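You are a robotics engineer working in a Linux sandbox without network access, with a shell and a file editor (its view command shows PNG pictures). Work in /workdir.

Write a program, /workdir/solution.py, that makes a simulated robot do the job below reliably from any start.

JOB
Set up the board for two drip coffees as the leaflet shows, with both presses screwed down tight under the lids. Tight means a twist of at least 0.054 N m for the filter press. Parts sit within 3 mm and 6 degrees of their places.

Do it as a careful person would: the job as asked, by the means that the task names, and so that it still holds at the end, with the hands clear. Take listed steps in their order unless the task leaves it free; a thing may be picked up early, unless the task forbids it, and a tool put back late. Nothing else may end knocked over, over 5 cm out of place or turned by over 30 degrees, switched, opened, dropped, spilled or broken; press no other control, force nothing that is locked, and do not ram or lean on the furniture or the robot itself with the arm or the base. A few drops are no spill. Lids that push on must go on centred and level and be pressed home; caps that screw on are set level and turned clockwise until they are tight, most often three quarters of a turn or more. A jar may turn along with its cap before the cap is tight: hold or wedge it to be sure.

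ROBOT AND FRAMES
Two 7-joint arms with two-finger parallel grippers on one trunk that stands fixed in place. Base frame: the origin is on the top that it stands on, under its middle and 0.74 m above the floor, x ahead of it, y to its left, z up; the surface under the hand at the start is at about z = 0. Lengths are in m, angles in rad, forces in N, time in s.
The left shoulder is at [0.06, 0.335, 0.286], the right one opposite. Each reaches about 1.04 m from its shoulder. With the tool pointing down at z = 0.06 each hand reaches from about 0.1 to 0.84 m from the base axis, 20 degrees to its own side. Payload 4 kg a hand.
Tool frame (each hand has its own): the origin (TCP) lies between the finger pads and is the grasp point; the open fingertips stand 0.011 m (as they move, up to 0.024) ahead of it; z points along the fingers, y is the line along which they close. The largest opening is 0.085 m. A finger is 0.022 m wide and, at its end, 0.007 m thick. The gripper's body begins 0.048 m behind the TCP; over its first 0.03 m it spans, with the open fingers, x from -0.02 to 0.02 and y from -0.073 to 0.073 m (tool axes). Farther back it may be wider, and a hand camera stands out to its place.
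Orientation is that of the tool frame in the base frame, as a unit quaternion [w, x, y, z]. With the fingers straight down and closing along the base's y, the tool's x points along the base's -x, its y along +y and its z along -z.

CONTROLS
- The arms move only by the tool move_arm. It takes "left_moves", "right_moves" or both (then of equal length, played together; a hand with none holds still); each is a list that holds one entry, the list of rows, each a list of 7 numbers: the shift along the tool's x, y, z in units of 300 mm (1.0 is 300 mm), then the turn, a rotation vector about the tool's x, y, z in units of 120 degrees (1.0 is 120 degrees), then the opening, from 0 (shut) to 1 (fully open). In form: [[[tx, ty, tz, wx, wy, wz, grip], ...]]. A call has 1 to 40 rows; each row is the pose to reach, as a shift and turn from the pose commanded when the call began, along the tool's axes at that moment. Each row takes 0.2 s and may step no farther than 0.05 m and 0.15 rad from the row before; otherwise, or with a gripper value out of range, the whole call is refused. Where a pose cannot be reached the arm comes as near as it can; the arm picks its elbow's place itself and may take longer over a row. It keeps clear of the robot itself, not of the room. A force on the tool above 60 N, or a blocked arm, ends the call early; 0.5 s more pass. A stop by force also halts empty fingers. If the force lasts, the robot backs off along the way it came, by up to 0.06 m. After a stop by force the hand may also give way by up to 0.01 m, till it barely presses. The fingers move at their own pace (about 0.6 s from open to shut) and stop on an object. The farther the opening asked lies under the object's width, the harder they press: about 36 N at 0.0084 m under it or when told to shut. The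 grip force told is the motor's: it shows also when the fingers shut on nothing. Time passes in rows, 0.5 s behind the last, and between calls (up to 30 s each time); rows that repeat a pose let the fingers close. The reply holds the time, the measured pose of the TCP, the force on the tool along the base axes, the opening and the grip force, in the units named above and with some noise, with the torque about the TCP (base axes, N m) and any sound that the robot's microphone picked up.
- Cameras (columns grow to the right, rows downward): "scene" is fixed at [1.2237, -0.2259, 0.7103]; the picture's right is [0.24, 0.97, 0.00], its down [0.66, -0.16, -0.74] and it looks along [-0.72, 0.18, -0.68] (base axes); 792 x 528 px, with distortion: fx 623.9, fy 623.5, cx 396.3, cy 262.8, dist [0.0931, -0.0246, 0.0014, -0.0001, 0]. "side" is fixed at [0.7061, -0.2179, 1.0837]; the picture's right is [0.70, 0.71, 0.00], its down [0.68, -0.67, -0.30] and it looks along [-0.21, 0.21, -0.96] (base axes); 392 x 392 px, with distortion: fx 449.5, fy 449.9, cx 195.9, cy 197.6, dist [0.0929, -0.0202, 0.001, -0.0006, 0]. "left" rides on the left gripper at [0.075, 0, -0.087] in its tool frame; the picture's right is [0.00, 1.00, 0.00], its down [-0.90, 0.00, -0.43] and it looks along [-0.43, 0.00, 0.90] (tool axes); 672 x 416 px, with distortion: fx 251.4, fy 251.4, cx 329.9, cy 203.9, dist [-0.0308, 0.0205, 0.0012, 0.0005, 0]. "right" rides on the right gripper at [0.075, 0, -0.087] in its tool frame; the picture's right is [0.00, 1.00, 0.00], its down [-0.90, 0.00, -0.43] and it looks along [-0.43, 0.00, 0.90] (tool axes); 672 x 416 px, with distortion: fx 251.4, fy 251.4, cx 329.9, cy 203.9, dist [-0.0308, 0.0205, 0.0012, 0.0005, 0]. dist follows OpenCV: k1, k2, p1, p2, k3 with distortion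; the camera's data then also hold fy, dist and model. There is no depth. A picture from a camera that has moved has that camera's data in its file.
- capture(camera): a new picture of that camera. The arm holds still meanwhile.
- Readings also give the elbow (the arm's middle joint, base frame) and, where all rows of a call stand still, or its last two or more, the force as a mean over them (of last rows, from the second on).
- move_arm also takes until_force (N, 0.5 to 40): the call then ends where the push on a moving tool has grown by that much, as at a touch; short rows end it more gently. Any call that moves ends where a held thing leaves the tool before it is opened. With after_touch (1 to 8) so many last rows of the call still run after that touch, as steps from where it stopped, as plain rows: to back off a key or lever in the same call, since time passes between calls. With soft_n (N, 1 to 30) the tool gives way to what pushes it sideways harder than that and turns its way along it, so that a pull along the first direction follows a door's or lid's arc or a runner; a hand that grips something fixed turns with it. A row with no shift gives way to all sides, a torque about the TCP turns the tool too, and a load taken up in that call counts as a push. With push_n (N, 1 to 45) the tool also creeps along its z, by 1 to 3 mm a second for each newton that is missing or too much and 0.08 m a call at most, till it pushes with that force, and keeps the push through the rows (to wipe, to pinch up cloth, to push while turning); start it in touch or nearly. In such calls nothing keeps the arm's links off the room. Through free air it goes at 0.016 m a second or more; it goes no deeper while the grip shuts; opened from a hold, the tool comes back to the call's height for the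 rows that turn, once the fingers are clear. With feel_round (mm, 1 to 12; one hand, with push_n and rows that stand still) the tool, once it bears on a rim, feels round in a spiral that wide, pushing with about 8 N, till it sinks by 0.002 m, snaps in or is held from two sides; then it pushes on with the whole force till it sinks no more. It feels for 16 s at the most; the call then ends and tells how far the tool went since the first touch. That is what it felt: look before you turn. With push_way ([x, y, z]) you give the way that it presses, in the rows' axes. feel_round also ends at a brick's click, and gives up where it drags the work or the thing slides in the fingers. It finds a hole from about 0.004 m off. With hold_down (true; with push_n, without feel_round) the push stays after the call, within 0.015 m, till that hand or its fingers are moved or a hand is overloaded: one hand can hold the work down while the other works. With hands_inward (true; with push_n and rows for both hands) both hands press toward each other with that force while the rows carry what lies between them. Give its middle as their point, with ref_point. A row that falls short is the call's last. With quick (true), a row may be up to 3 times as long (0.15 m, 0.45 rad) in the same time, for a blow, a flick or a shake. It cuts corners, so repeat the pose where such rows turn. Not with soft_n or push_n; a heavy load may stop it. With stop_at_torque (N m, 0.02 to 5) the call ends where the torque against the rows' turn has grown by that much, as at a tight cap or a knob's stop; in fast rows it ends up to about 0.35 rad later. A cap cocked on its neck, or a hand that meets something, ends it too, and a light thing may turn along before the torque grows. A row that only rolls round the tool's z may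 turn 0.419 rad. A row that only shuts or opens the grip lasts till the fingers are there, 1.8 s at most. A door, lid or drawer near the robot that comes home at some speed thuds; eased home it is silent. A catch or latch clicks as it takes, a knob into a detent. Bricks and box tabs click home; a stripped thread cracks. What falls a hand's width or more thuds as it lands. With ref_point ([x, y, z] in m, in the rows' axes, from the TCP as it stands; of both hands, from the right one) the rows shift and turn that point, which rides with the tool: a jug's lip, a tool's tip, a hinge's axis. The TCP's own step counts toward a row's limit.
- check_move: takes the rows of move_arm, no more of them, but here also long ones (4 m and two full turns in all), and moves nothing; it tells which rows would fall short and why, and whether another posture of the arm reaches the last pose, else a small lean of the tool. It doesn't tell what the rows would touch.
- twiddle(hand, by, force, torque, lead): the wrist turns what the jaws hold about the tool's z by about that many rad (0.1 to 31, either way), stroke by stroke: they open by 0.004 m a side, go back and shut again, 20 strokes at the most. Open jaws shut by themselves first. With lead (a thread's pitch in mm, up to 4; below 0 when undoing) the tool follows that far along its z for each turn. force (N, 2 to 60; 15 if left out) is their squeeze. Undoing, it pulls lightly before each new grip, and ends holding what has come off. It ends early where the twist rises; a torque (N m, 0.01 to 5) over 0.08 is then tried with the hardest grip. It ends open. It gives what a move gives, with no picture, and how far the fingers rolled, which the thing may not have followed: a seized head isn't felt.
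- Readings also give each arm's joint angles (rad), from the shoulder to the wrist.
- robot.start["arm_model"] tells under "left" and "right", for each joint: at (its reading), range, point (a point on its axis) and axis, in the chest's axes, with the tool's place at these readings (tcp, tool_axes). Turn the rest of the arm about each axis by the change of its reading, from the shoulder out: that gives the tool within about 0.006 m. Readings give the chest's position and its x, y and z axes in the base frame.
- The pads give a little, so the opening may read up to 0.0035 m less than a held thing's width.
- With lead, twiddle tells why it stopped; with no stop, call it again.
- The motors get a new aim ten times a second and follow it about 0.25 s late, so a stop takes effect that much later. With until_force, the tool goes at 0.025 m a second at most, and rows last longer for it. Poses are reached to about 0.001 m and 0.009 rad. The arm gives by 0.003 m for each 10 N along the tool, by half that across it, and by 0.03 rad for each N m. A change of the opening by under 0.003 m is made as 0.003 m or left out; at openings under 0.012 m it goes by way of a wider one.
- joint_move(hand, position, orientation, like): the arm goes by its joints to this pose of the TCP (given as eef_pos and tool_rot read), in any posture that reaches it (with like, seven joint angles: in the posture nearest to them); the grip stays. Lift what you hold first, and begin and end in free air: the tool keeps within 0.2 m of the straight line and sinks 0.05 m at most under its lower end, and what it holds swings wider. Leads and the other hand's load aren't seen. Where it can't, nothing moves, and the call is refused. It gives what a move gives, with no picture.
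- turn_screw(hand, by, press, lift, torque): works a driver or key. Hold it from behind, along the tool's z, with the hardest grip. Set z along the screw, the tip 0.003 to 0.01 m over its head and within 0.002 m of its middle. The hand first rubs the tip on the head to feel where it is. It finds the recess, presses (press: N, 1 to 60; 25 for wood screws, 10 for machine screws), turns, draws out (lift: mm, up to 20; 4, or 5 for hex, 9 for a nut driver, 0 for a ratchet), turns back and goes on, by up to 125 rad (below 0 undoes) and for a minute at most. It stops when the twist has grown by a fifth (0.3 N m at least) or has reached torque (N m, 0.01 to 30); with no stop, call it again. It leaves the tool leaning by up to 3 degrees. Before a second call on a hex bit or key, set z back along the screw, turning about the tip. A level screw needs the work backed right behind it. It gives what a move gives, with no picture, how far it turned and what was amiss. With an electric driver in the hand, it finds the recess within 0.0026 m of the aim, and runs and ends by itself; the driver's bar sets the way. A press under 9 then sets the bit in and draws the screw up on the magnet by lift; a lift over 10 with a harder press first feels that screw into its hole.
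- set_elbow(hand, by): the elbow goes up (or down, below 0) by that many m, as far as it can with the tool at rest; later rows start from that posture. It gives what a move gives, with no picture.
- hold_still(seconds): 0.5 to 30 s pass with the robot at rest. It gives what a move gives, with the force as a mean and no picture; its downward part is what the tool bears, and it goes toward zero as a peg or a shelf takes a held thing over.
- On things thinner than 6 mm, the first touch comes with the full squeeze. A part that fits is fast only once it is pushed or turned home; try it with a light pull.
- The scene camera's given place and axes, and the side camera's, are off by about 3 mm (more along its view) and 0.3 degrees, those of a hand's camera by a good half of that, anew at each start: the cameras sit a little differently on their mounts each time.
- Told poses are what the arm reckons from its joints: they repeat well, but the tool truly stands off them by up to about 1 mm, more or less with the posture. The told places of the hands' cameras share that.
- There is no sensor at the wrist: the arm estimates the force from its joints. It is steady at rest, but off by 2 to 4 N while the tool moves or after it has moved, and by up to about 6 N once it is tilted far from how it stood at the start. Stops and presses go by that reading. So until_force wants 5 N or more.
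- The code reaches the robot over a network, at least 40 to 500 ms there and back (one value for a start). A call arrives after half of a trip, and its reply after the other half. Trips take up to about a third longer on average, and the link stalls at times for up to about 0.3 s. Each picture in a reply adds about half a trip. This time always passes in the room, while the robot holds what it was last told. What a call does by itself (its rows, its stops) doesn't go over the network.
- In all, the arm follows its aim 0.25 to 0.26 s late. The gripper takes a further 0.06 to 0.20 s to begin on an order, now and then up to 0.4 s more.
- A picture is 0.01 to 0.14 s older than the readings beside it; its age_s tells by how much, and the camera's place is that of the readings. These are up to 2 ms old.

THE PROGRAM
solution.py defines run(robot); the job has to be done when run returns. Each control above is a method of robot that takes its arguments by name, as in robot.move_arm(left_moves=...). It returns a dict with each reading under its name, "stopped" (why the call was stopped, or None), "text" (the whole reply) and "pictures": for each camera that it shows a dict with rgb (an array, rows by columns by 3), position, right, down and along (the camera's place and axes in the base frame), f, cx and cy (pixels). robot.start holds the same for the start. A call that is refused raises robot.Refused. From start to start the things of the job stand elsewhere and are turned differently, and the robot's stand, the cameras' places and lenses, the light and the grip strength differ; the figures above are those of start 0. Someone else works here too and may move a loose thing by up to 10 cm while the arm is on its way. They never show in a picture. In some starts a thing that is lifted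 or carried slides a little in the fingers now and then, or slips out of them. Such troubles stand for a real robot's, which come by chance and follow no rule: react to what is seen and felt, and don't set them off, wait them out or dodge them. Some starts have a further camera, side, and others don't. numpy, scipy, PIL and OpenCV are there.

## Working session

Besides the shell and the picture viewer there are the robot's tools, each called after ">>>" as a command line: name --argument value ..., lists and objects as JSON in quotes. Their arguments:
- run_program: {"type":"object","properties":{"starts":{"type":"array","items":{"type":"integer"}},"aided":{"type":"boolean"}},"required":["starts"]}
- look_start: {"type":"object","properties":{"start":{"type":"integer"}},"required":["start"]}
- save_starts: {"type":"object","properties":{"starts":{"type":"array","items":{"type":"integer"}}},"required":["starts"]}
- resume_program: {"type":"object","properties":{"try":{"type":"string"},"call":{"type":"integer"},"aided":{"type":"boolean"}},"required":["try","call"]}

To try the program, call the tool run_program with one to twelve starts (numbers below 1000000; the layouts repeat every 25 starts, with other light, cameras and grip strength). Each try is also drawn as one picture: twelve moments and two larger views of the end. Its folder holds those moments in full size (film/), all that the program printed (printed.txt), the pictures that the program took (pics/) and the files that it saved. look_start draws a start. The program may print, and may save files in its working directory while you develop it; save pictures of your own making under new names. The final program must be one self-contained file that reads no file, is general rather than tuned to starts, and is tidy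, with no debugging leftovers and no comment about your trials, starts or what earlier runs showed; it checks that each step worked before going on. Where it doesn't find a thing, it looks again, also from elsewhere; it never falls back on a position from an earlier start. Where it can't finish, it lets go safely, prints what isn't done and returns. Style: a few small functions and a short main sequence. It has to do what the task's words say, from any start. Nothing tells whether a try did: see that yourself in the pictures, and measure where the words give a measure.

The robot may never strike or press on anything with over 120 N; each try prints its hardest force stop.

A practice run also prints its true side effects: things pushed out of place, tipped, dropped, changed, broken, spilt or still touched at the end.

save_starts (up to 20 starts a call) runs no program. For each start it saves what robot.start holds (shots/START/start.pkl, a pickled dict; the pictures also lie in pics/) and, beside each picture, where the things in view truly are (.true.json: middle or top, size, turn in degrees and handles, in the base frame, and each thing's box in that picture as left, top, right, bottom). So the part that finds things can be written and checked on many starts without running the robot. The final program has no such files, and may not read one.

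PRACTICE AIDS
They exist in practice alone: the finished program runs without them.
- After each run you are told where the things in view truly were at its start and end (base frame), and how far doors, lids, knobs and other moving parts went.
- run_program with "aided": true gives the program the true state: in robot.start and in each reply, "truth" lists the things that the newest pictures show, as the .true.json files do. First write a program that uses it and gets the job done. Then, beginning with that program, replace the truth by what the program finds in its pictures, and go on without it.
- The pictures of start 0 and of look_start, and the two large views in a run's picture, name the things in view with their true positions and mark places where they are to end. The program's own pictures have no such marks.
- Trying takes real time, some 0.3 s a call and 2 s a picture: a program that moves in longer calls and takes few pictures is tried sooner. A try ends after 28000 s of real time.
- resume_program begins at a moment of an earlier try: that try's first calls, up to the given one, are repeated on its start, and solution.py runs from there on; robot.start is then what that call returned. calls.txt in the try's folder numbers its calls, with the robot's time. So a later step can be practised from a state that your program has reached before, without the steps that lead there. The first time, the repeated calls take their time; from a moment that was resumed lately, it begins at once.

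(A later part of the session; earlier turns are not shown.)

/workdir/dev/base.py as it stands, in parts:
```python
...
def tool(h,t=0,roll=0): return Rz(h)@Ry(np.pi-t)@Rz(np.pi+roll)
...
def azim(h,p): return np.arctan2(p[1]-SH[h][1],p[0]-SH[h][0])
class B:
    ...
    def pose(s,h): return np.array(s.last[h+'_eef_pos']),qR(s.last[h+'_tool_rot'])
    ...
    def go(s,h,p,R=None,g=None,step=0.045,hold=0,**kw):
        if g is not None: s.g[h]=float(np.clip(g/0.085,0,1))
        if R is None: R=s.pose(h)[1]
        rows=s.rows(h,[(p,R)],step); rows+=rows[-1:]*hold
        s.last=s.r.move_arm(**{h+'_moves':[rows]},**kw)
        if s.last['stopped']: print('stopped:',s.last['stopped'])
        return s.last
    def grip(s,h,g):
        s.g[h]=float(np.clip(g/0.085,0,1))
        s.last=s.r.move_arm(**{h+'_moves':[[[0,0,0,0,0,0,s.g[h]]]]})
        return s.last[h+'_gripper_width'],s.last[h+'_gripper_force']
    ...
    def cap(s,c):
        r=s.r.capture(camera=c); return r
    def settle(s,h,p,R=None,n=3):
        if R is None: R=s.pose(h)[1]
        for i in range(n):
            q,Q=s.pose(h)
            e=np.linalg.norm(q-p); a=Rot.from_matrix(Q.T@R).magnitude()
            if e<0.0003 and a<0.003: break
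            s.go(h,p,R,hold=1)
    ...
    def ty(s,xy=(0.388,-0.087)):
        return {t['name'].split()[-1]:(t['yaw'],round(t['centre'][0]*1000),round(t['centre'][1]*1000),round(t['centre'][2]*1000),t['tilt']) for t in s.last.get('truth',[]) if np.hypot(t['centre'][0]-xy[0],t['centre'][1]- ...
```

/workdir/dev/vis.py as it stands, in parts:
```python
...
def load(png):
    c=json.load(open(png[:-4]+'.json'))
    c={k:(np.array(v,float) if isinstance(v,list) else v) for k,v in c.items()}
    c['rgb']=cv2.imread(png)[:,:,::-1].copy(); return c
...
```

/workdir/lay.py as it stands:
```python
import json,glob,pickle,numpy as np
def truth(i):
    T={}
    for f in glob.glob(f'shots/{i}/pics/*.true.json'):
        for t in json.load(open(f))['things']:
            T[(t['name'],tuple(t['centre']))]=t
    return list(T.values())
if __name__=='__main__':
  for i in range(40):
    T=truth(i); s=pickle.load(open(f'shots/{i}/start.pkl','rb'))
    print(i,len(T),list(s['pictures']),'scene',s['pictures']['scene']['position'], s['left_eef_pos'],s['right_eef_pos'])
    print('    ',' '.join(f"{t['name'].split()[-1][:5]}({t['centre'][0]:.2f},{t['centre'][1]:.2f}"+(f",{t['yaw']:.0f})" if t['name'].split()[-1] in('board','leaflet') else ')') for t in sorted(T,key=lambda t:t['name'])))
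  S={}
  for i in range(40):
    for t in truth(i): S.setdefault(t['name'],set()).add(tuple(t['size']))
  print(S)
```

View /workdir/start0/pics/000_scene.png

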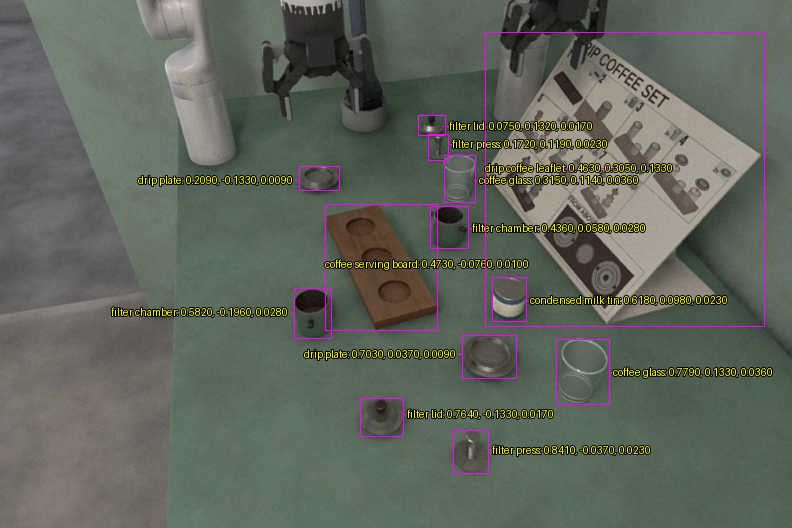

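```bash
cd /workdir; python3 lay.py | head -52; python3 - <<'E'
import pickle,json
s=pickle.load(open('shots/0/start.pkl','rb'))
print(s.keys()); print(s['arm_model']); print(s['text'])
print(json.load(open('shots/0/pics/000_scene.true.json'))['things'][:3])
E
```

```text
0 13 ['scene', 'right', 'left', 'side'] scene [ 1.2237 -0.2259  0.7103] [0.4134, 0.2014, 0.2934] [0.4381, -0.1387, 0.2814]
     glass(0.32,0.11) glass(0.78,0.13) board(0.47,-0.08,7) tin(0.62,0.10) leafl(0.46,0.30,6) plate(0.21,-0.13) plate(0.70,0.04) chamb(0.44,0.06) chamb(0.58,-0.20) lid(0.07,0.13) lid(0.76,-0.13) press(0.17,0.12) press(0.84,-0.04)
1 13 ['scene', 'right', 'left', 'side'] scene [ 1.0416 -0.2393  0.9585] [0.5347, 0.0956, 0.2619] [0.4782, -0.3957, 0.2933]
     glass(0.51,0.08) glass(0.71,-0.03) board(0.51,-0.11,-11) tin(0.42,0.03) leafl(0.55,0.29,-1) plate(0.30,0.05) plate(0.66,-0.24) chamb(0.26,-0.13) chamb(0.88,-0.15) lid(0.12,0.03) lid(0.80,0.04) press(0.15,-0.06) press(0.68,0.08)
2 13 ['scene', 'right', 'left', 'side'] scene [-0.2654  0.2062  0.6483] [0.4566, 0.2934, 0.3242] [0.4378, -0.1414, 0.2427]
     glass(0.45,-0.12) glass(0.32,0.17) board(0.50,0.07,-180) tin(0.69,0.18) leafl(0.57,-0.30,-174) plate(0.83,0.22) plate(0.26,0.04) chamb(0.92,-0.08) chamb(0.32,-0.08) lid(0.74,-0.09) lid(0.15,-0.11) press(0.72,0.10) press(0.29,-0.24)
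3 13 ['scene', 'right', 'left', 'side'] scene [1.1225 0.3845 0.866 ] [0.4657, 0.2798, 0.304] [0.4509, -0.0896, 0.2986]
     glass(0.95,-0.00) glass(0.33,0.25) board(0.49,0.14,-176) tin(0.39,0.01) leafl(0.47,-0.33,-179) plate(0.71,0.05) plate(0.24,-0.01) chamb(0.52,-0.00) chamb(0.16,0.22) lid(0.77,-0.12) lid(0.11,-0.09) press(0.67,-0.17) press(0.42,-0.15)
4 13 ['scene', 'right', 'left', 'side'] scene [ 1.2677 -0.6285  0.7153] [0.4475, 0.1058, 0.2756] [0.4434, -0.3143, 0.3025]
     glass(0.21,0.12) glass(0.94,-0.05) board(0.44,-0.13,177) tin(0.54,0.15) leafl(0.47,0.31,-1) plate(0.05,0.11) plate(0.72,-0.02) chamb(0.31,-0.28) chamb(0.65,-0.20) lid(0.17,-0.15) lid(0.83,0.12) press(0.35,0.12) press(0.59,0.03)
5 13 ['scene', 'right', 'left', 'side'] scene [ 1.537  -0.7063  0.974 ] [0.4499, 0.096, 0.3152] [0.4637, -0.2828, 0.2478]
     glass(0.30,-0.20) glass(0.74,0.10) board(0.50,-0.04,-1) tin(0.39,-0.21) leafl(0.44,0.32,2) plate(0.11,0.14) plate(0.75,-0.21) chamb(0.29,-0.01) chamb(0.98,-0.14) lid(0.44,0.11) lid(0.89,0.09) press(0.14,-0.20) press(0.61,0.09)
6 13 ['scene', 'right', 'left', 'side'] scene [ 1.2004 -0.3983  1.2134] [0.4303, 0.1592, 0.2955] [0.4638, -0.2834, 0.254]
     glass(0.45,0.10) glass(0.72,0.10) board(0.49,-0.06,-167) tin(0.57,0.09) leafl(0.59,0.30,0) plate(0.32,-0.26) plate(0.78,-0.26) chamb(0.22,0.02) chamb(0.71,-0.02) lid(0.04,-0.14) lid(0.87,-0.04) press(0.09,0.04) press(0.86,0.07)
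7 13 ['scene', 'right', 'left', 'side'] scene [-0.207   0.3452  0.9705] [0.4977, 0.3035, 0.2849] [0.4507, -0.0925, 0.2877]
     glass(0.53,-0.07) glass(0.14,0.05) board(0.41,0.10,-172) tin(0.76,-0.06) leafl(0.43,-0.28,-180) plate(0.62,0.10) plate(0.19,-0.10) chamb(0.62,0.23) chamb(-0.08,-0.12) lid(0.77,0.06) lid(0.08,0.21) press(0.68,-0.05) press(0.34,-0.04)
8 13 ['scene', 'right', 'left', 'side'] scene [-0.235   0.263   0.8119] [0.4849, 0.2462, 0.2472] [0.449, -0.0991, 0.2762]
     glass(0.99,-0.07) glass(0.58,-0.08) board(0.50,0.14,154) tin(0.46,-0.05) leafl(0.44,-0.31,-178) plate(0.90,0.23) plate(0.25,0.20) chamb(0.74,-0.08) chamb(0.18,-0.00) lid(0.82,0.01) lid(0.07,0.19) press(0.70,0.11) press(0.46,-0.15)
9 13 ['scene', 'right', 'left', 'side'] scene [-0.2961  0.351   0.8865] [0.4301, 0.1641, 0.3132] [0.4202, -0.1875, 0.2704]
     glass(0.67,0.06) glass(-0.14,-0.07) board(0.28,0.11,-178) tin(0.46,-0.04) leafl(0.41,-0.31,-174) plate(0.49,0.24) plate(0.18,-0.11) chamb(0.78,0.03) chamb(0.32,-0.06) lid(0.66,-0.11) lid(-0.09,0.08) press(0.59,0.15) press(-0.01,0.18)
10 13 ['scene', 'right', 'left', 'side'] scene [ 1.0809 -0.2437  0.9802] [0.4282, 0.1674, 0.2584] [0.4556, -0.2965, 0.2847]
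     glass(0.31,-0.13) glass(0.53,0.04) board(0.57,-0.09,-6) tin(0.20,0.14) leafl(0.51,0.30,7) plate(0.18,-0.18) plate(0.73,-0.27) chamb(0.31,0.07) chamb(0.76,0.03) lid(0.15,-0.07) lid(0.86,0.05) press(0.02,0.14) press(0.61,0.02)
11 13 ['scene', 'right', 'left', 'side'] scene [ 1.0582 -0.3975  0.8592] [0.448, 0.1038, 0.2647] [0.3801, -0.2591, 0.3382]
     glass(0.18,-0.10) glass(0.53,0.03) board(0.46,-0.13,6) tin(0.28,-0.28) leafl(0.43,0.31,0) plate(0.43,0.10) plate(0.67,0.04) chamb(0.28,0.02) chamb(0.71,-0.10) lid(0.17,0.00) lid(0.84,-0.17) press(0.30,0.14) press(0.78,0.16)
12 13 ['scene', 'right', 'left', 'side'] scene [-0.1299  0.3428  0.8157] [0.4748, 0.2644, 0.2654] [0.442, -0.127, 0.2622]
     glass(0.48,-0.12) glass(0.37,0.22) board(0.46,0.06,176) tin(0.61,0.23) leafl(0.61,-0.30,175) plate(0.78,0.23) plate(0.23,0.16) chamb(0.62,-0.06) chamb(0.32,-0.17) lid(0.72,-0.11) lid(0.20,0.05) press(0.72,0.08) press(0.36,-0.05)
13 13 ['scene', 'right', 'left', 'side'] scene [-0.1792  0.3845  0.8501] [0.4604, 0.2888, 0.263] [0.4485, -0.1012, 0.2924]
     glass(0.92,-0.08) glass(0.08,0.09) board(0.55,0.05,176) tin(0.41,-0.13) leafl(0.64,-0.28,178) plate(0.75,0.12) plate(0.31,0.11) chamb(0.54,0.24) chamb(0.32,-0.03) lid(0.83,0.01) lid(0.18,-0.18) press(0.63,-0.07) press(0.22,0.22)
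14 13 ['scene', 'right', 'left', 'side'] scene [ 1.5754 -0.6842  1.2945] [0.421, 0.1838, 0.2745] [0.4929, -0.2293, 0.2442]
     glass(0.42,-0.04) glass(0.68,-0.18) board(0.55,-0.15,82) tin(0.24,0.07) leafl(0.52,0.30,-6) plate(0.31,-0.08) plate(0.71,-0.09) chamb(0.48,0.12) chamb(0.77,0.05) lid(0.06,-0.10) lid(0.88,-0.03) press(0.24,0.15) press(0.81,0.20)
15 13 ['scene', 'right', 'left', 'side'] scene [-0.3113 -0.2043  0.8606] [0.4441, 0.6071, 0.2909] [0.3728, 0.0488, 0.2691]
     glass(0.58,0.36) glass(0.23,-0.00) board(0.27,0.22,144) tin(0.64,0.24) leafl(0.58,-0.09,-134) plate(0.52,0.53) plate(0.05,0.15) chamb(0.67,0.54) chamb(0.18,-0.11) lid(0.36,0.35) lid(-0.03,-0.14) press(0.65,0.42) press(0.35,-0.05)
16 13 ['scene', 'right', 'left', 'side'] scene [ 1.138  -0.5844  0.7334] [0.4315, 0.1587, 0.2952] [0.4809, -0.2533, 0.2906]
     glass(0.37,-0.22) glass(0.70,-0.04) board(0.50,-0.10,-2) tin(0.09,-0.10) leafl(0.47,0.28,-1) plate(0.19,-0.22) plate(0.63,0.07) chamb(0.30,0.06) chamb(0.94,-0.06) lid(0.18,0.12) lid(0.67,-0.22) press(0.42,0.08) press(0.81,-0.04)
17 13 ['scene', 'right', 'left', 'side'] scene [ 0.6188 -1.0266  1.0329] [0.4479, 0.1051, 0.2468] [0.4648, -0.2818, 0.2689]
     glass(0.18,0.10) glass(0.42,-0.48) board(0.20,-0.12,-68) tin(0.43,0.19) leafl(0.61,0.08,-87) plate(0.40,0.43) plate(0.18,-0.36) chamb(0.30,0.22) chamb(0.40,-0.17) lid(0.17,0.34) lid(0.39,-0.28) press(0.35,0.01) press(0.28,-0.32)
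18 13 ['scene', 'right', 'left', 'side'] scene [-0.61   -1.1135  1.1696] [0.5152, 0.267, 0.2834] [0.42, -0.1867, 0.3448]
     glass(0.23,0.47) glass(0.23,-0.34) board(0.23,0.05,-90) tin(0.12,-0.00) leafl(0.57,0.01,-91) plate(0.20,0.27) plate(0.26,-0.21) chamb(0.41,0.11) chamb(0.40,-0.27) lid(0.48,0.29) lid(0.41,-0.38) press(0.34,0.47) press(0.38,0.02)
19 13 ['scene', 'right', 'left', 'side'] scene [-0.0521  0.3218  0.9668] [0.4712, 0.2711, 0.2582] [0.4547, -0.0657, 0.2734]
     glass(0.51,-0.06) glass(0.08,-0.17) board(0.50,0.09,175) tin(0.72,0.05) leafl(0.50,-0.32,179) plate(0.68,-0.12) plate(0.26,0.16) chamb(0.99,0.10) chamb(0.25,-0.14) lid(0.83,-0.19) lid(0.37,-0.08) press(0.66,0.20) press(0.19,-0.03)
20 13 ['scene', 'right', 'left', 'side'] scene [-0.2305  0.3748  0.673 ] [0.5014, 0.2099, 0.2839] [0.4474, -0.1088, 0.2858]
     glass(0.57,-0.01) glass(0.32,-0.02) board(0.55,0.16,31) tin(0.51,-0.12) leafl(0.43,-0.28,179) plate(0.93,0.08) plate(0.15,0.17) chamb(0.86,-0.14) chamb(0.32,0.07) lid(0.77,0.22) lid(0.21,-0.03) press(0.67,-0.05) press(0.13,0.00)
21 13 ['scene', 'right', 'left', 'side'] scene [ 0.6059 -0.6338  0.7669] [0.528, 0.3878, 0.3141] [0.3684, -0.0788, 0.3499]
     glass(0.51,0.29) glass(0.13,-0.09) board(0.19,0.17,95) tin(0.25,-0.02) leafl(0.59,-0.00,-87) plate(0.18,0.39) plate(0.26,-0.38) chamb(0.35,0.30) chamb(0.39,0.03) lid(0.31,0.57) lid(0.19,-0.18) press(0.35,0.20) press(0.41,-0.18)
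22 13 ['scene', 'right', 'left', 'side'] scene [ 1.0003 -0.4048  0.9352] [0.3665, 0.0854, 0.3282] [0.5066, -0.3784, 0.2891]
     glass(0.40,0.06) glass(0.71,-0.03) board(0.49,-0.17,-140) tin(0.53,0.03) leafl(0.60,0.30,-8) plate(0.17,-0.14) plate(0.73,-0.21) chamb(0.29,0.10) chamb(0.63,0.11) lid(0.30,-0.00) lid(0.94,-0.20) press(0.52,0.11) press(0.86,0.00)
23 13 ['scene', 'right', 'left', 'side'] scene [ 1.156 -0.368  0.887] [0.4255, 0.1742, 0.307] [0.4824, -0.2501, 0.2837]
     glass(0.34,-0.22) glass(0.71,0.04) board(0.49,-0.05,3) tin(0.40,0.15) leafl(0.55,0.32,4) plate(0.26,-0.03) plate(0.74,-0.26) chamb(0.55,0.12) chamb(0.82,0.01) lid(0.27,0.23) lid(0.93,0.12) press(0.14,-0.07) press(0.92,-0.17)
24 13 ['scene', 'right', 'left', 'side'] scene [ 1.089  -0.691   0.6877] [0.4396, 0.133, 0.339] [0.4478, -0.3082, 0.263]
     glass(0.47,0.04) glass(0.89,0.12) board(0.49,-0.19,162) tin(0.35,-0.04) leafl(0.45,0.31,-1) plate(0.26,-0.11) plate(0.74,-0.03) chamb(0.33,0.06) chamb(0.57,0.01) lid(0.08,0.10) lid(0.70,-0.13) press(0.12,-0.03) press(0.56,0.13)
25 13 ['scene', 'right', 'left', 'side'] scene [ 1.172  -0.3741  0.6919] [0.4822, 0.2503, 0.2482] [0.4984, -0.216, 0.2502]
     glass(0.32,0.11) glass(0.78,0.13) board(0.47,-0.08,7) tin(0.62,0.10) leafl(0.46,0.30,6) plate(0.21,-0.13) plate(0.70,0.04) chamb(0.44,0.06) chamb(0.58,-0.20) lid(0.07,0.13) lid(0.76,-0.13) press(0.17,0.12) press(0.84,-0.04)
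dict_keys(['stopped', 'text', 'time_s', 'left_eef_pos', 'left_tool_rot', 'left_force', 'left_ft_torque', 'left_gripper_width', 'left_gripper_force', 'left_joint angles', 'left_elbow', 'right_eef_pos', 'right_tool_rot', 'right_force', 'right_ft_torque', 'right_gripper_width', 'right_gripper_force', 'right_joint angles', 'right_elbow', 'chest position', 'chest axes', 'pictures', 'arm_model'])
{'left': {'at': [-0.02426, 0.21363, -0.45448, 1.68738, 0.09791, 1.26257, 2.69112], 'range': [[-3.05433, 3.05433], [-2.19911, 2.19911], [-3.05433, 3.05433], [0.03491, 2.53073], [-3.05433, 3.05433], [-2.04204, 2.04204], [-3.05433, 3.05433]], 'point': [[0.06, 0.33, -0.1283], [0.0599, 0.3354, 0.0], [0.1043, 0.3428, 0.2056], [0.1463, 0.3381, 0.4118], [0.3225, 0.2458, 0.3493], [0.4133, 0.2016, 0.3172], [0.4133, 0.2014, 0.1497]], 'axis': [[0.0, 0.0, -1.0], [-0.0243, 0.9997, 0.0], [0.212, 0.0052, 0.9773], [0.4071, 0.9086, -0.0931], [0.8577, -0.4153, -0.303], [0.4358, 0.9, 0.0001], [0.0003, -0.0001, -1.0]], 'slides': [False, False, False, False, False, False, False], 'tcp': [0.4133, 0.2014, 0.0077], 'tool_axes': [[-1.0, 0.0004, -0.0003], [0.0004, 1.0, -0.0001], [0.0003, -0.0001, -1.0]]}, 'right': {'at': [0.00489, 0.3721, -0.65101, 1.56608, 0.23108, 1.28125, 2.45236], 'range': [[-3.05433, 3.05433], [-2.19911, 2.19911], [-3.05433, 3.05433], [0.03491, 2.53073], [-3.05433, 3.05433], [-2.04204, 2.04204], [-3.05433, 3.05433]], 'point': [[0.06, -0.33, -0.1283], [0.06, -0.3354, 0.0], [0.1366, -0.3414, 0.196], [0.2094, -0.336, 0.3934], [0.36, -0.2039, 0.3354], [0.4383, -0.1392, 0.3052], [0.4381, -0.1388, 0.1378]], 'axis': [[0.0, 0.0, 1.0], [-0.0048, 1.0, 0.0], [-0.3636, -0.0017, -0.9315], [-0.5683, 0.7928, 0.2204], [-0.7398, -0.6095, 0.2849], [-0.6357, 0.772, 0.0009], [0.0001, -0.0011, 1.0]], 'slides':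 [False, False, False, False, False, False, False], 'tcp': [0.4381, -0.1387, -0.0043], 'tool_axes': [[-1.0, 0.0003, 0.0001], [0.0003, 1.0, 0.0011], [-0.0001, 0.0011, -1.0]]}}
time_s: 0.0
left_eef_pos: [0.4134, 0.2014, 0.2934]
left_tool_rot: [0.0, 0.0, 1.0, 0.0]
left_force: [0.0, 0.0, 0.0]
left_ft_torque: [0.0, 0.0, 0.0]
left_gripper_width: 0.0852
left_gripper_force: 0.1
left_joint angles: [-0.024, 0.213, -0.454, 1.688, 0.098, 1.262, 2.691]
left_elbow: [0.146, 0.3379, 0.698]
right_eef_pos: [0.4381, -0.1387, 0.2814]
right_tool_rot: [0.0, 0.0, 1.0, 0.001]
right_force: [0.0, 0.0, 0.0]
right_ft_torque: [0.0, 0.0, 0.0]
right_gripper_width: 0.0852
right_gripper_force: 0.1
right_joint angles: [0.005, 0.372, -0.651, 1.566, 0.23, 1.281, 2.452]
right_elbow: [0.2092, -0.3362, 0.6791]
chest position: [0.0001, -0.0001, 0.2858]
chest axes: [[1.0, -0.0002, 0.0], [0.0002, 1.0, 0.0], [0.0, 0.0, 1.0]]
[{'name': 'coffee serving board', 'centre': [0.473, -0.076, 0.01], 'size': [0.27, 0.1, 0.02], 'yaw': 7.0, 'tilt': 0, 'foot_top_z': [0.0, 0.02], 'box': [325, 204, 437, 330]}, {'name': 'coffee glass', 'centre': [0.315, 0.114, 0.036], 'size': [0.058, 0.058, 0.072], 'yaw': -118.0, 'tilt': 0, 'foot_top_z': [0.0, 0.072], 'box': [444, 155, 475, 202]}, {'name': 'drip plate', 'centre': [0.209, -0.133, 0.009], 'size': [0.076, 0.076, 0.017], 'yaw': 119.0, 'tilt': 0, 'foot_top_z': [0.0, 0.017], 'box': [299, 166, 339, 190]}]
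```

```bash
cd /workdir; python3 lay.py | tail -1; ls runs/*/pics | head -120; cat runs/008_start0/printed.txt | head -60
```

```text
{'coffee serving board': {(0.27, 0.1, 0.02)}, 'coffee glass': {(0.058, 0.058, 0.072)}, 'drip plate': {(0.076, 0.076, 0.017)}, 'filter chamber': {(0.074, 0.051, 0.055)}, 'filter lid': {(0.056, 0.056, 0.033)}, 'condensed milk tin': {(0.048, 0.048, 0.046)}, 'filter press': {(0.044, 0.044, 0.045)}, 'drip coffee leaflet': {(0.42, 0.193, 0.265)}}
runs/003_start0/pics:
000_left.json
000_left.png
000_right.json
000_right.png
000_scene.json
000_scene.png
000_side.json
000_side.png
005_left.json
005_left.png
007_left.json
007_left.png
009_left.json
009_left.png
012_left.json
012_left.png
014_left.json
014_left.png
016_left.json
016_left.png

runs/004_start0/pics:
000_left.json
000_left.png
000_right.json
000_right.png
000_scene.json
000_scene.png
000_side.json
000_side.png
005_left.json
005_left.png
007_left.json
007_left.png
010_left.json
010_left.png
012_left.json
012_left.png
014_left.json
014_left.png
016_left.json
016_left.png
019_left.json
019_left.png
021_left.json
021_left.png
023_left.json
023_left.png
030_right.json
030_right.png
034_right.json
034_right.png
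037_right.json
037_right.png
041_right.json
041_right.png
045_right.json
045_right.png
048_right.json
048_right.png
051_right.json
051_right.png
056_right.json
056_right.png
059_right.json
059_right.png
063_right.json
063_right.png
066_right.json
066_right.png

runs/005_start0/pics:
000_left.json
000_left.png
000_right.json
000_right.png
000_scene.json
000_scene.png
000_side.json
000_side.png

runs/006_start0/pics:
000_left.json
000_left.png
000_right.json
000_right.png
000_scene.json
000_scene.png
000_side.json
000_side.png
011_right.json
011_right.png
014_right.json
014_right.png
019_left.json
019_left.png
021_left.json
021_left.png
024_left.json
024_left.png
035_right.json
035_right.png
039_right.json
039_right.png
044_left.json
044_left.png
046_left.json
046_left.png
048_left.json
048_left.png
060_right.json
060_right.png
063_right.json
063_right.png
068_left.json
068_left.png
071_left.json
071_left.png
073_left.json
jm right [ 0.2187  0.1627  0.      1.7043  0.      1.2746 -0.0187] [0.187, 0.164, -0.031, 1.702, 0.003, 1.276, -0.019] None 7.9
jm left [-0.     -0.0329  0.      1.658   0.      1.5165 -0.    ] [-0.094, -0.03, -0.089, 1.655, 0.002, 1.517, 0.005] None 16.4
tin 25.8 right [0.6176, 0.0982, 0.0503] [-0.003, 0.956, 0.293, 0.0] F [-0.4, -0.2, 0.0] T [0.0, 0.07, 0.07] w 0.0704 0.0 q [0.632, 1.229, -0.079, 0.564, 0.072, 1.349, -0.079]
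tin (0.0476, 36.0)
 27.6 right [0.6176, 0.0983, 0.0507] [-0.001, 0.956, 0.294, -0.001] F [-1.5, 0.3, 2.8] T [-0.06, 0.05, 0.02] w 0.0476 36.0 q [0.634, 1.232, -0.077, 0.553, 0.073, 1.36, -0.079]
above 37.0 right [0.473, -0.0766, 0.0766] [-0.002, 0.968, 0.25, -0.002] F [0.5, -0.6, -0.6] T [0.03, 0.08, -0.05] w 0.0476 35.8 q [0.522, 0.686, -0.035, 1.686, 0.026, 0.773, -0.061]
stopped: stopped in row 19 (right hand): the force on the tool changed by as much as was asked; the commanded pose now lies on the row's line, as far along as the tool got
down 41.6 right [0.4729, -0.076, 0.0628] [0.0, 0.968, 0.25, 0.002] F [-0.1, -0.3, 0.3] T [0.06, 0.13, 0.15] w 0.0476 35.6 q [0.531, 0.709, -0.03, 1.7, 0.031, 0.73, -0.07]
["stopped in row 19 (right hand): the force on the tool changed by as much as was asked; the commanded pose now lies on the row's line, as far along as the tool got"] seat 0.012799999999999992
open 42.9 right [0.4729, -0.076, 0.0627] [0.0, 0.968, 0.25, 0.002] F [0.0, -0.1, 0.0] T [0.02, 0.09, 0.16] w 0.0704 0.1 q [0.529, 0.709, -0.03, 1.7, 0.031, 0.73, -0.07]
glass 52.8 right [0.315, 0.1143, 0.0699] [0.001, 0.878, 0.479, 0.002] F [0.2, -0.5, 0.7] T [0.22, 0.11, 0.08] w 0.0804 0.0 q [0.942, 0.752, -0.176, 1.585, 0.169, 0.817, -0.188]
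glass (0.0572, 36.0)
 54.5 right [0.3148, 0.1141, 0.0706] [0.001, 0.878, 0.479, 0.002] F [0.0, -1.3, 0.4] T [0.12, 0.13, 0.0] w 0.0572 36.0 q [0.942, 0.752, -0.176, 1.585, 0.169, 0.819, -0.187]
above 62.1 right [0.3881, -0.0861, 0.0963] [0.003, 0.954, 0.299, 0.0] F [-0.5, -0.9, -0.8] T [0.13, 0.08, 0.04] w 0.0572 35.7 q [0.604, 0.529, -0.051, 1.932, 0.051, 0.686, -0.079]
stopped: stopped in row 18 (right hand): the force on the tool changed by as much as was asked; the commanded pose now lies on the row's line, as far along as the tool got
down 66.5 right [0.3882, -0.0863, 0.0828] [0.002, 0.955, 0.297, 0.001] F [-0.2, -0.4, 0.7] T [-0.04, 0.25, 0.04] w 0.0572 35.6 q [0.602, 0.553, -0.051, 1.946, 0.049, 0.642, -0.082]
["stopped in row 18 (right hand): the force on the tool changed by as much as was asked; the commanded pose now lies on the row's line, as far along as the tool got"] seat 0.012799999999999992
open 67.6 right [0.3882, -0.0863, 0.0827] [0.002, 0.955, 0.297, 0.001] F [0.4, 0.0, 0.3] T [-0.03, 0.27, 0.07] w 0.08 0.1 q [0.602, 0.553, -0.051, 1.946, 0.049, 0.642, -0.082]
plate 76.2 right [0.2091, -0.133, 0.0282] [-0.001, 0.9, 0.436, 0.001] F [-0.3, -0.3, 0.5] T [0.01, -0.01, -0.1] w 0.0772 0.1 q [0.874, 0.527, -0.058, 2.501, 0.251, 0.117, -0.271]
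plate (0.058, 36.1)
 77.9 right [0.2085, -0.1335, 0.0287] [0.0, 0.901, 0.433, -0.005] F [0.2, -0.7, 1.2] T [0.04, 0.13, -0.12] w 0.058 36.1 q [0.859, 0.527, -0.072, 2.492, 0.244, 0.134, -0.269]
above 85.7 right [0.3884, -0.0868, 0.1207] [-0.003, 0.955, 0.297, -0.003] F [0.4, -0.3, -0.9] T [0.09, 0.18, 0.13] w 0.058 36.1 q [0.562, 0.483, -0.094, 1.904, 0.054, 0.759, -0.08]
stopped: stopped in row 17 (right hand): the force on the tool changed by as much as was asked; the commanded pose now lies on the row's line, as far along as the tool got
down 89.9 right [0.3888, -0.0863, 0.1068] [0.0, 0.955, 0.297, 0.001] F [0.2, -0.1, 1.2] T [0.02, 0.09, 0.11] w 0.058 35.7 q [0.572, 0.508, -0.086, 1.922, 0.065, 0.714, -0.094]
["stopped in row 17 (right hand): the force on the tool changed by as much as was asked; the commanded pose now lies on the row's line, as far along as the tool got"] seat 0.07780000000000001
open 91.0 right [0.3888, -0.0863, 0.1067] [0.0, 0.955, 0.297, 0.001] F [0.3, 0.0, 0.6] T [0.04, 0.11, 0.1] w 0.078 0.0 q [0.572, 0.51, -0.086, 1.922, 0.065, 0.712, -0.094]
chamber 99.6 right [0.5826, -0.1967, 0.0578] [-0.002, 0.995, -0.104, 0.003] F [-0.4, 0.0, 0.3] T [-0.01, 0.21, 0.09] w 0.07 0.1 q [0.311, 0.805, 0.108, 1.501, -0.108, 0.836, -0.372]
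chamber (0.0508, 35.9)
 101.3 right [0.5827, -0.1957, 0.0583] [-0.002, 0.995, -0.104, 0.003] F [-0.5, -0.5, 0.0] T [-0.02, 0.19, 0.06] w 0.0508 35.9 q [0.312, 0.805, 0.108, 1.499, -0.106, 0.838, -0.374]
above 108.7 right [0.3883, -0.0861, 0.1518] [0.003, 0.998, 0.06, -0.001] F [-0.9, -0.7, -0.2] T [0.22, -0.14, -0.01] w 0.0508 35.8 q [0.628, 0.428, -0.014, 1.864, 0.012, 0.855, -0.529]
stopped: stopped in row 13 (right hand): the force on the tool changed by as much as was asked; the commanded pose now lies on the row's line, as far along as the tool got
down 112.0 right [0.3886, -0.0857, 0.1449] [0.003, 0.998, 0.06, -0.001] F [-0.6, 0.5, 1.0] T [0.13, -0.02, 0.02] w 0.0508 35.4 q [0.628, 0.44, -0.014, 1.873, 0.012, 0.833, -0.529]
["stopped in row 13 (right hand): the force on the tool changed by as much as was asked; the commanded pose now lies on the row's line, as far along as the tool got"] seat 0.0869
open 113.1 right [0.3886, -0.0856, 0.1448] [0.003, 0.998, 0.06, -0.001] F [-0.4, 0.7, 0.3] T [0.14, -0.02, 0.05] w 0.07 0.0 q [0.628, 0.44, -0.014, 1.873, 0.012, 0.833, -0.529]
press 122.4 right [0.1722, 0.1191, 0.0579] [-0.001, 0.956, 0.295, 0.0] F [-1.0, 1.0, 0.0] T [-0.18, -0.01, 0.08] w 0.0348 0.1 q [1.197, 0.696, -0.19, 1.775, 0.19, 0.688, -0.894]
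press (0.0156, 35.6)
 123.6 right [0.1722, 0.1191, 0.058] [-0.001, 0.956, 0.295, 0.0] F [-1.0, 1.1, 0.0] T [-0.18, 0.02, 0.08] w 0.0156 35.6 q [1.197, 0.696, -0.19, 1.775, 0.19, 0.688, -0.894]
above 130.4 right [0.3886, -0.0865, 0.1828] [0.001, 0.956, 0.295, 0.0] F [-0.7, -0.5, 0.3] T [0.13, -0.08, 0.07] w 0.0156 35.8 q [0.538, 0.384, -0.133, 1.817, 0.063, 0.946, -0.099]
stopped: stopped in row 22 (right hand): the force on the tool changed by as much as was asked; the commanded pose now lies on the row's line, as far along as the tool got
down 135.6 right [0.3883, -0.0863, 0.1658] [-0.002, 0.954, 0.299, 0.001] F [-0.9, -0.2, 1.4] T [0.0, -0.13, 0.09] w 0.0156 35.7 q [0.534, 0.407, -0.134, 1.85, 0.065, 0.887, -0.091]
["stopped in row 22 (right hand): the force on the tool changed by as much as was asked; the commanded pose now lies on the row's line, as far along as the tool got"] seat 0.1078
```

View /workdir/shots/8/pics/000_scene.png

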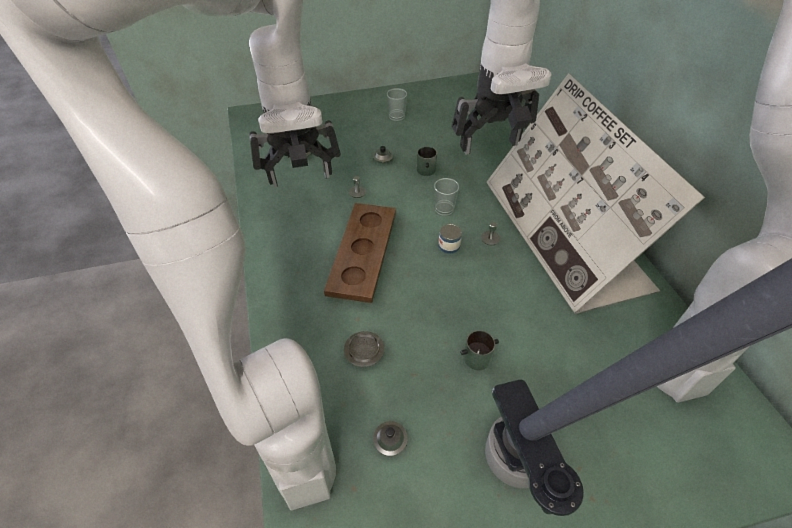

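View /workdir/shots/8/pics/000_right.png

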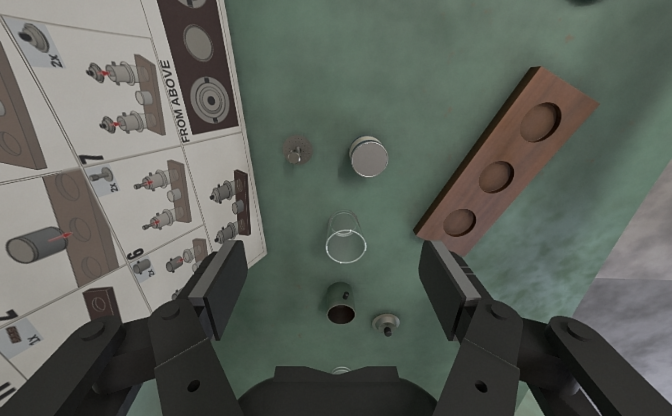

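```bash
cd /workdir; for r in 012 013 014 015; do echo == $r; cut -c1-230 runs/${r}_start0/printed.txt | head -60; done; sed -n '/^def run/,$p' solution.py; tail -5 runs/008_start0/calls.txt; sed -n 90,100p runs/008_start0/calls.txt | cut -c1-200
```

```text
== 012
regrip (-173.0, 388, -87, 114, 0) (133.0, 388, -87, 130, 0)
0 [0.3893, -0.0851, 0.1646] 14.0 -0.01 (-173.0, 390, -85, 113, 0) (87.0, 390, -85, 130, 0) None []
1 [0.3895, -0.0851, 0.1644] 15.2 0.11 (-173.0, 390, -85, 113, 0) (42.0, 390, -85, 129, 0) None []
2 [0.3901, -0.0852, 0.164] 15.2 -0.08 (-173.0, 391, -85, 113, 0) (-4.0, 391, -85, 129, 0) None []
3 [0.3905, -0.0848, 0.1639] 13.3 0.01 (-174.0, 391, -85, 113, 0) (-49.0, 391, -85, 129, 0) None []
regrip (-143.0, 388, -87, 114, 1) (-19.0, 388, -87, 130, 1)
0 [0.3899, -0.0853, 0.1649] 14.2 0.01 (-144.0, 390, -85, 113, 0) (-65.0, 390, -85, 129, 0) None []
1 [0.3898, -0.0852, 0.1648] 13.8 -0.04 (-145.0, 390, -85, 113, 0) (-111.0, 390, -85, 129, 0) None []
2 [0.3905, -0.0854, 0.1646] 15.7 0.11 (-145.0, 391, -85, 113, 0) (-156.0, 391, -85, 129, 0) None []
3 [0.3906, -0.0853, 0.1644] 14.0 0.0 (-146.0, 391, -86, 113, 0) (158.0, 391, -86, 129, 0) None []
regrip (-111.0, 388, -87, 114, 0) (-168.0, 388, -87, 129, 0)
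0 [0.3896, -0.0853, 0.1646] 13.8 0.01 (-112.0, 390, -86, 113, 0) (147.0, 390, -86, 129, 0) None []
1 [0.3905, -0.0847, 0.1643] 13.8 -0.09 (-112.0, 390, -85, 113, 0) (101.0, 390, -85, 129, 0) None []
2 [0.3908, -0.0848, 0.1641] 15.9 0.05 (-113.0, 391, -85, 113, 0) (55.0, 391, -85, 128, 0) None []
3 [0.3908, -0.0848, 0.164] 15.5 0.04 (-113.0, 391, -85, 113, 0) (9.0, 391, -85, 128, 0) None []
regrip (-78.0, 389, -86, 114, 0) (45.0, 389, -86, 129, 0)
0 [0.3903, -0.0848, 0.1645] 14.5 -0.02 (-78.0, 391, -85, 113, 0) (0.0, 391, -85, 128, 0) None []
1 [0.3908, -0.0846, 0.1645] 14.9 -0.06 (-79.0, 391, -85, 113, 0) (-46.0, 391, -85, 128, 0) None []
2 [0.3908, -0.0846, 0.1643] 15.5 -0.11 (-79.0, 391, -85, 113, 0) (-92.0, 391, -85, 128, 0) None []
3 [0.391, -0.0844, 0.1642] 13.9 -0.1 (-80.0, 391, -85, 113, 0) (-138.0, 391, -85, 128, 0) None []
regrip (-40.0, 388, -86, 114, 0) (-98.0, 388, -86, 129, 0)
0 [0.3897, -0.0847, 0.1653] 14.2 0.01 (-41.0, 390, -85, 113, 0) (-144.0, 390, -85, 128, 0) None []
1 [0.3898, -0.0846, 0.1651] 15.8 0.07 (-41.0, 390, -85, 113, 0) (171.0, 390, -85, 128, 0) None []
2 [0.3898, -0.0844, 0.1649] 15.4 0.07 (-42.0, 391, -85, 113, 0) (125.0, 391, -85, 128, 0) None []
3 [0.3905, -0.0845, 0.1648] 16.7 -0.1 (-43.0, 391, -85, 113, 0) (79.0, 391, -85, 128, 0) None []
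regrip (-19.0, 389, -86, 114, 0) (103.0, 389, -86, 128, 0)
0 [0.3904, -0.0851, 0.1652] 14.4 -0.12 (-20.0, 391, -85, 113, 0) (57.0, 391, -85, 128, 1) None []
1 [0.3902, -0.0854, 0.165] 15.2 0.01 (-20.0, 391, -85, 113, 0) (11.0, 391, -85, 127, 0) None []
2 [0.3904, -0.0853, 0.1649] 13.9 0.11 (-21.0, 391, -85, 113, 0) (-35.0, 391, -85, 127, 0) None []
3 [0.3901, -0.0852, 0.1648] 14.4 0.0 (-21.0, 391, -85, 113, 0) (-81.0, 391, -85, 127, 0) None []
regrip (20.0, 388, -85, 114, 0) (-39.0, 388, -85, 128, 0)
0 [0.3898, -0.0854, 0.1651] 14.9 -0.03 (20.0, 390, -84, 113, 1) (-85.0, 390, -84, 127, 1) None []
1 [0.3894, -0.0847, 0.1649] 14.2 0.0 (19.0, 391, -84, 113, 1) (-131.0, 391, -84, 127, 1) None []
2 [0.3905, -0.0844, 0.1649] 15.8 -0.13 (18.0, 391, -84, 113, 1) (-177.0, 392, -85, 127, 1) None []
3 [0.3903, -0.0839, 0.1647] 15.2 0.05 (17.0, 391, -85, 113, 1) (136.0, 391, -85, 127, 1) None []
regrip (46.0, 388, -85, 114, 0) (165.0, 388, -85, 127, 0)
0 [0.3895, -0.085, 0.1647] 13.7 -0.01 (45.0, 390, -84, 113, 0) (119.0, 390, -84, 127, 0) None []
1 [0.389, -0.0846, 0.1646] 14.0 -0.08 (45.0, 390, -84, 113, 0) (73.0, 391, -84, 127, 1) None []
2 [0.3899, -0.0845, 0.1644] 15.0 -0.07 (44.0, 391, -85, 113, 1) (27.0, 391, -85, 127, 1) None []
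3 [0.3904, -0.0842, 0.1642] 14.5 -0.02 (36.0, 391, -85, 113, 0) (-19.0, 392, -85, 126, 1) None []
== 013
15 0.1643 15.0 T -0.12 [-0.12, -0.14, -0.12, -0.13] hand -18.3 ch 43.0 pr 20.0 rel 23.0 None ['right_still pressing with: 15']
15 0.1643 14.9 T -0.09 [-0.1, -0.1, -0.12, -0.11] hand -25.0 ch 43.0 pr 13.0 rel 30.0 None ['right_still pressing with: 15']
15 0.1642 14.3 T 0.06 [0.05, 0.05, 0.05, 0.04] hand -31.9 ch 42.0 pr 6.0 rel 36.0 None ['right_still pressing with: 15']
15 0.1642 14.6 T 0.15 [0.11, 0.11, 0.15, 0.14] hand -39.0 ch 41.0 pr -1.0 rel 42.0 None ['right_still pressing with: 15']
15 0.1641 15.4 T 0.11 [0.08, 0.09, 0.06, 0.09] hand -45.5 ch 40.0 pr -8.0 rel 48.0 None ['right_still pressing with: 15']
15 0.1641 15.0 T 0.13 [0.08, 0.08, 0.08, 0.08] hand -52.6 ch 38.0 pr -15.0 rel 53.0 None ['right_still pressing with: 15']
15 0.1641 14.5 T 0.07 [0.05, 0.08, 0.07, 0.06] hand -59.3 ch 34.0 pr -21.0 rel 55.0 None ['right_still pressing with: 15']
15 0.1641 14.9 T 0.01 [-0.04, -0.02, -0.05, -0.01] hand -66.4 ch 26.0 pr -28.0 rel 54.0 None ['right_still pressing with: 15']
15 0.1641 15.1 T 0.12 [0.06, 0.07, 0.06, 0.08] hand -73.0 ch 20.0 pr -35.0 rel 55.0 None ['right_still pressing with: 15']
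25 0.161 23.3 T 0.12 [0.1, 0.08, 0.09, 0.08] hand -79.9 ch 18.0 pr -37.0 rel 55.0 None ['right_still pressing with: 25']
25 0.1587 22.9 T 0.14 [0.09, 0.1, 0.08, 0.09] hand -87.1 ch 16.0 pr -38.0 rel 54.0 None ['right_still pressing with: 25']
25 0.157 25.1 T 0.03 [-0.01, 0.0, -0.01, 0.0] hand -93.8 ch 16.0 pr -39.0 rel 55.0 None ['right_still pressing with: 25']
25 0.156 23.7 T -0.03 [-0.07, -0.07, -0.08, -0.08] hand -100.7 ch 13.0 pr -42.0 rel 55.0 None ['right_still pressing with: 25']
40 0.1343 27.3 T -0.13 [-0.21, -0.22, -0.23, -0.21] hand -107.6 ch 12.0 pr -43.0 rel 55.0 None ['right_still pressing with: 40']
40 0.1301 40.4 T -0.05 [-0.16, -0.17, -0.16, -0.17] hand -114.1 ch 6.0 pr -49.0 rel 55.0 None ['right_still pressing with: 40']
40 0.1301 40.0 T 0.01 [-0.09, -0.13, -0.13, -0.13] hand -120.9 ch -1.0 pr -56.0 rel 55.0 None ['right_still pressing with: 40']
40 0.13 40.9 T 0.1 [-0.03, 0.0, -0.01, -0.01] hand -128.0 ch -8.0 pr -63.0 rel 55.0 None ['right_still pressing with: 40']
== 014
{'glass': (-132.0, 389, -85, 48, 0), 'plate': (-49.0, 389, -84, 87, 0), 'chamber': (44.0, 390, -84, 114, 0), 'press': (27.0, 390, -84, 127, 0)}
Traceback (most recent call last):
  File "solution.py", line 77, in run
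    b.last=robot.joint_move(hand='left',position=list(c-RL[:,2]*0.02+[0,0,0.08]),orientation=Rq(RL)); b.say('left')
           ~~~~~~~~~~~~~~~~^^^^^^^^^^^^^^^^^^^^^^^^^^^^^^^^^^^^^^^^^^^^^^^^^^^^^^^^^^^^^^^^^^^^^^^^^
Refused: it found no way there; nothing moved
== 015
{'glass': (-132.0, 389, -85, 48, 0), 'plate': (-49.0, 389, -84, 87, 0), 'chamber': (44.0, 390, -84, 114, 0), 'press': (27.0, 390, -84, 127, 0)}
(0.0508, 35.6)
jm left [ 0.5333  0.7829  0.      2.352   0.1667 -1.5642 -0.0011] [0.515, 0.78, -0.012, 2.351, 0.176, -1.557, 0.005] None 354.1
 358.9 right [0.6003, -0.0602, 0.314] [0.002, 0.98, 0.199, 0.002] F [-0.5, -0.3, -1.3] T [0.07, 0.18, 0.1] w 0.0508 35.5 q [0.463, 0.761, -0.002, 0.703, 0.007, 1.674, -0.065]
[]
 363.5 left [0.5924, -0.0545, 0.2702] [0.243, 0.664, -0.243, 0.664] F [-1.5, -1.5, -2.5] T [-0.21, -0.01, 0.52] w 0.0852 0.0 q [0.536, 0.796, -0.024, 2.19, 0.15, -1.415, -0.007]
[]
(0.0508, 35.6)
{'chamber': (23.0, 601, -61, 282, 0), 'press': (6.0, 601, -61, 296, 0)}
 373.1 right [0.6007, -0.0608, 0.3342] [-0.001, 0.98, 0.198, 0.001] F [0.1, -0.5, 0.3] T [0.16, 0.06, -0.16] w 0.0236 0.0 q [0.457, 0.775, -0.003, 0.613, 0.002, 1.752, -0.061]
[]
0.02 [0.6008, -0.0608, 0.334] ch 23.0 pr -10.0 rel 33.0 the twist at the wrist rose to the torque asked for ['fingers rolled: 0.192', 'strokes: 2', 'stopped: the twist at the wrist rose to the torque asked for']
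0.03 [0.6008, -0.061, 0.3335] ch 23.0 pr -13.0 rel 36.0 the twist at the wrist rose to the torque asked for ['fingers rolled: 0.017', 'strokes: 2', 'stopped: the twist at the wrist rose to the torque asked for']
0.04 [0.6008, -0.0611, 0.333] ch 23.0 pr -16.0 rel 39.0 the twist at the wrist rose to the torque asked for ['fingers rolled: 0.035', 'strokes: 2', 'stopped: the twist at the wrist rose to the torque asked for']
0.054 [0.6007, -0.0613, 0.3324] ch 23.0 pr -21.0 rel 44.0 the twist at the wrist rose to the torque asked for ['fingers rolled: 0.035', 'strokes: 2', 'stopped: the twist at the wrist rose to the torque asked for']
0.054 [0.6008, -0.0612, 0.3317] ch 23.0 pr -23.0 rel 46.0 the twist at the wrist rose to the torque asked for ['fingers rolled: 0.0', 'strokes: 2', 'stopped: the twist at the wrist rose to the torque asked for']
0.08 [0.6009, -0.0613, 0.331] ch 23.0 pr -29.0 rel 52.0 the twist at the wrist rose to the torque asked for ['fingers rolled: 0.035', 'strokes: 2', 'stopped: the twist at the wrist rose to the torque asked for']
0.1 [0.6009, -0.0614, 0.3305] ch 23.0 pr -31.0 rel 54.0 the twist at the wrist rose to the torque asked for ['fingers rolled: 0.035', 'strokes: 2', 'stopped: the twist at the wrist rose to the torque asked for']
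0.15 [0.6009, -0.0618, 0.3298] ch 23.0 pr -30.0 rel 53.0 the twist at the wrist rose to the torque asked for ['fingers rolled: 0.035', 'strokes: 2', 'stopped: the twist at the wrist rose to the torque asked for']
0.25 [0.6007, -0.0621, 0.3293] ch 22.0 pr -29.0 rel 51.0 the twist at the wrist rose to the torque asked for ['fingers rolled: 0.559', 'strokes: 2', 'stopped: the twist at the wrist rose to the torque asked for']
0.4 [0.601, -0.0618, 0.3295] ch 22.0 pr -32.0 rel 54.0 None ['fingers rolled: 1.204', 'strokes: 2']
def run(robot):
    b=B(robot); h='right'; b.g[h]=0
    b.last=robot.move_arm(right_moves=[[[0,0,-0.002/0.3,0,0,0,0]]]);
    b.grip(h,0.024); p,R=b.pose(h); b.go(h,p+[0,0,0.01]); y=b.ty(); print(y)
    c=np.array([y['chamber'][1]/1000,y['chamber'][2]/1000,0.145]); hd=np.radians(y['chamber'][0])
    b.go(h,c+[0,0,0.05],tool(hd),g=0.07); b.go(h,c,tool(hd),step=0.01); b.settle(h,c,tool(hd)); print(b.grip(h,0))
    b.go(h,c+[0,0,0.1]); b.go(h,[0.56,-0.25,0.3],tool(0.0))
    RL=tool(-0.7,np.radians(90)); S=np.array([0.6,-0.06,0.27])
    b.go('left',[0.36,0.2,0.36],tool(-0.4))
    b.jm('left',S-RL[:,2]*0.06+[0,0,0.0],RL)
    T=S+[0,0,0.059-0.015]
    b.go(h,T,tool(0.4)); b.settle(h,T,tool(0.4)); b.say(h); print(b.snd())
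    b.go('left',S-RL[:,2]*0.01,RL,step=0.01); b.settle('left',S-RL[:,2]*0.01,RL); b.say('left'); print(b.snd())
    print(b.grip('left',0)); b.grip(h,0.07); b.go(h,T+[0,0,0.03]); b.cap('scene'); y=b.ty(S); print(y)
    q=np.array([y['press'][1]/1000,y['press'][2]/1000,y['chamber'][3]/1000+0.0525])
    b.go(h,q+[0,0,0.01],tool(0.4),g=0.024); b.go(h,q,tool(0.4),step=0.01);b.settle(h,q,tool(0.4)); b.say(h); print(b.snd()); b.cap('scene')
    for tq in (0.02,0.03,0.04,0.054,0.054,0.08,0.1,0.15,0.25,0.4):
        b.last=robot.twiddle(hand=h,by=1.2,force=30,torque=tq,lead=1.0)
        y=b.ty(S); l=b.last
        print(tq,l['right_eef_pos'],'ch',y['chamber'][0],'pr',y['press'][0],'rel',(y['chamber'][0]-y['press'][0])%360,l['stopped'],[s for s in b.snd() if 'mean force' not in s])
92 130.4 s move_arm
93 130.5 s capture
94 135.6 s move_arm
95 135.6 s capture
96 135.8 s capture
90 128.5 s move_arm
91 128.6 s capture
92 130.4 s move_arm
93 130.5 s capture
94 135.6 s move_arm
95 135.6 s capture
96 135.8 s capture
```

```bash
cd /workdir; cat dev/base.py > solution.py; cat >> solution.py <<'E'
def run(robot):
    b=B(robot); h='right'; b.g[h]=0
    c=np.array([0.3885,-0.0863]); az=azim(h,c)
    def st(tag):
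        y=b.ty(); l=b.last
        print(tag,l['time_s'],l['right_eef_pos'],'F',l['right_force'],'T',l['right_ft_torque'][2],'q',l['right_joint angles'][2],l['right_joint angles'][6],y.get('glass'),y.get('plate'),y['chamber'],y['press'],'rel',(y['chamber'][0]-y['press'][0])%360,l['stopped'])
    for sp,pn in ((0.4,15),(0.2,15),(0.1,15),(0.4,20),(0.4,10),(0.4,6)):
        b.grip(h,0.026); p,R=b.pose(h)
        b.go(h,[*c,0.172],R)
        b.go(h,[*c,0.172],tool(az)); b.go(h,[*c,0.172],tool(az,0,-1.9))
        b.go(h,[*c,0.1675]); b.settle(h,np.array([*c,0.1675]),tool(az,0,-1.9)); b.grip(h,0); b.cap('scene'); st('regrip')
        n=int(round(3.8/sp))
        b.last=robot.move_arm(right_moves=[[[0,0,0,0,0,0,0]]*8],push_n=pn,hold_down=True); st('push')
        rows=[[0,0,0,0,0,3.8*k/n/np.radians(120),0] for k in range(1,n+1)]
        b.last=robot.move_arm(right_moves=[rows],push_n=pn); b.cap('scene'); st(f'sp {sp} pn {pn}')
E
```

```text
(no output)
```

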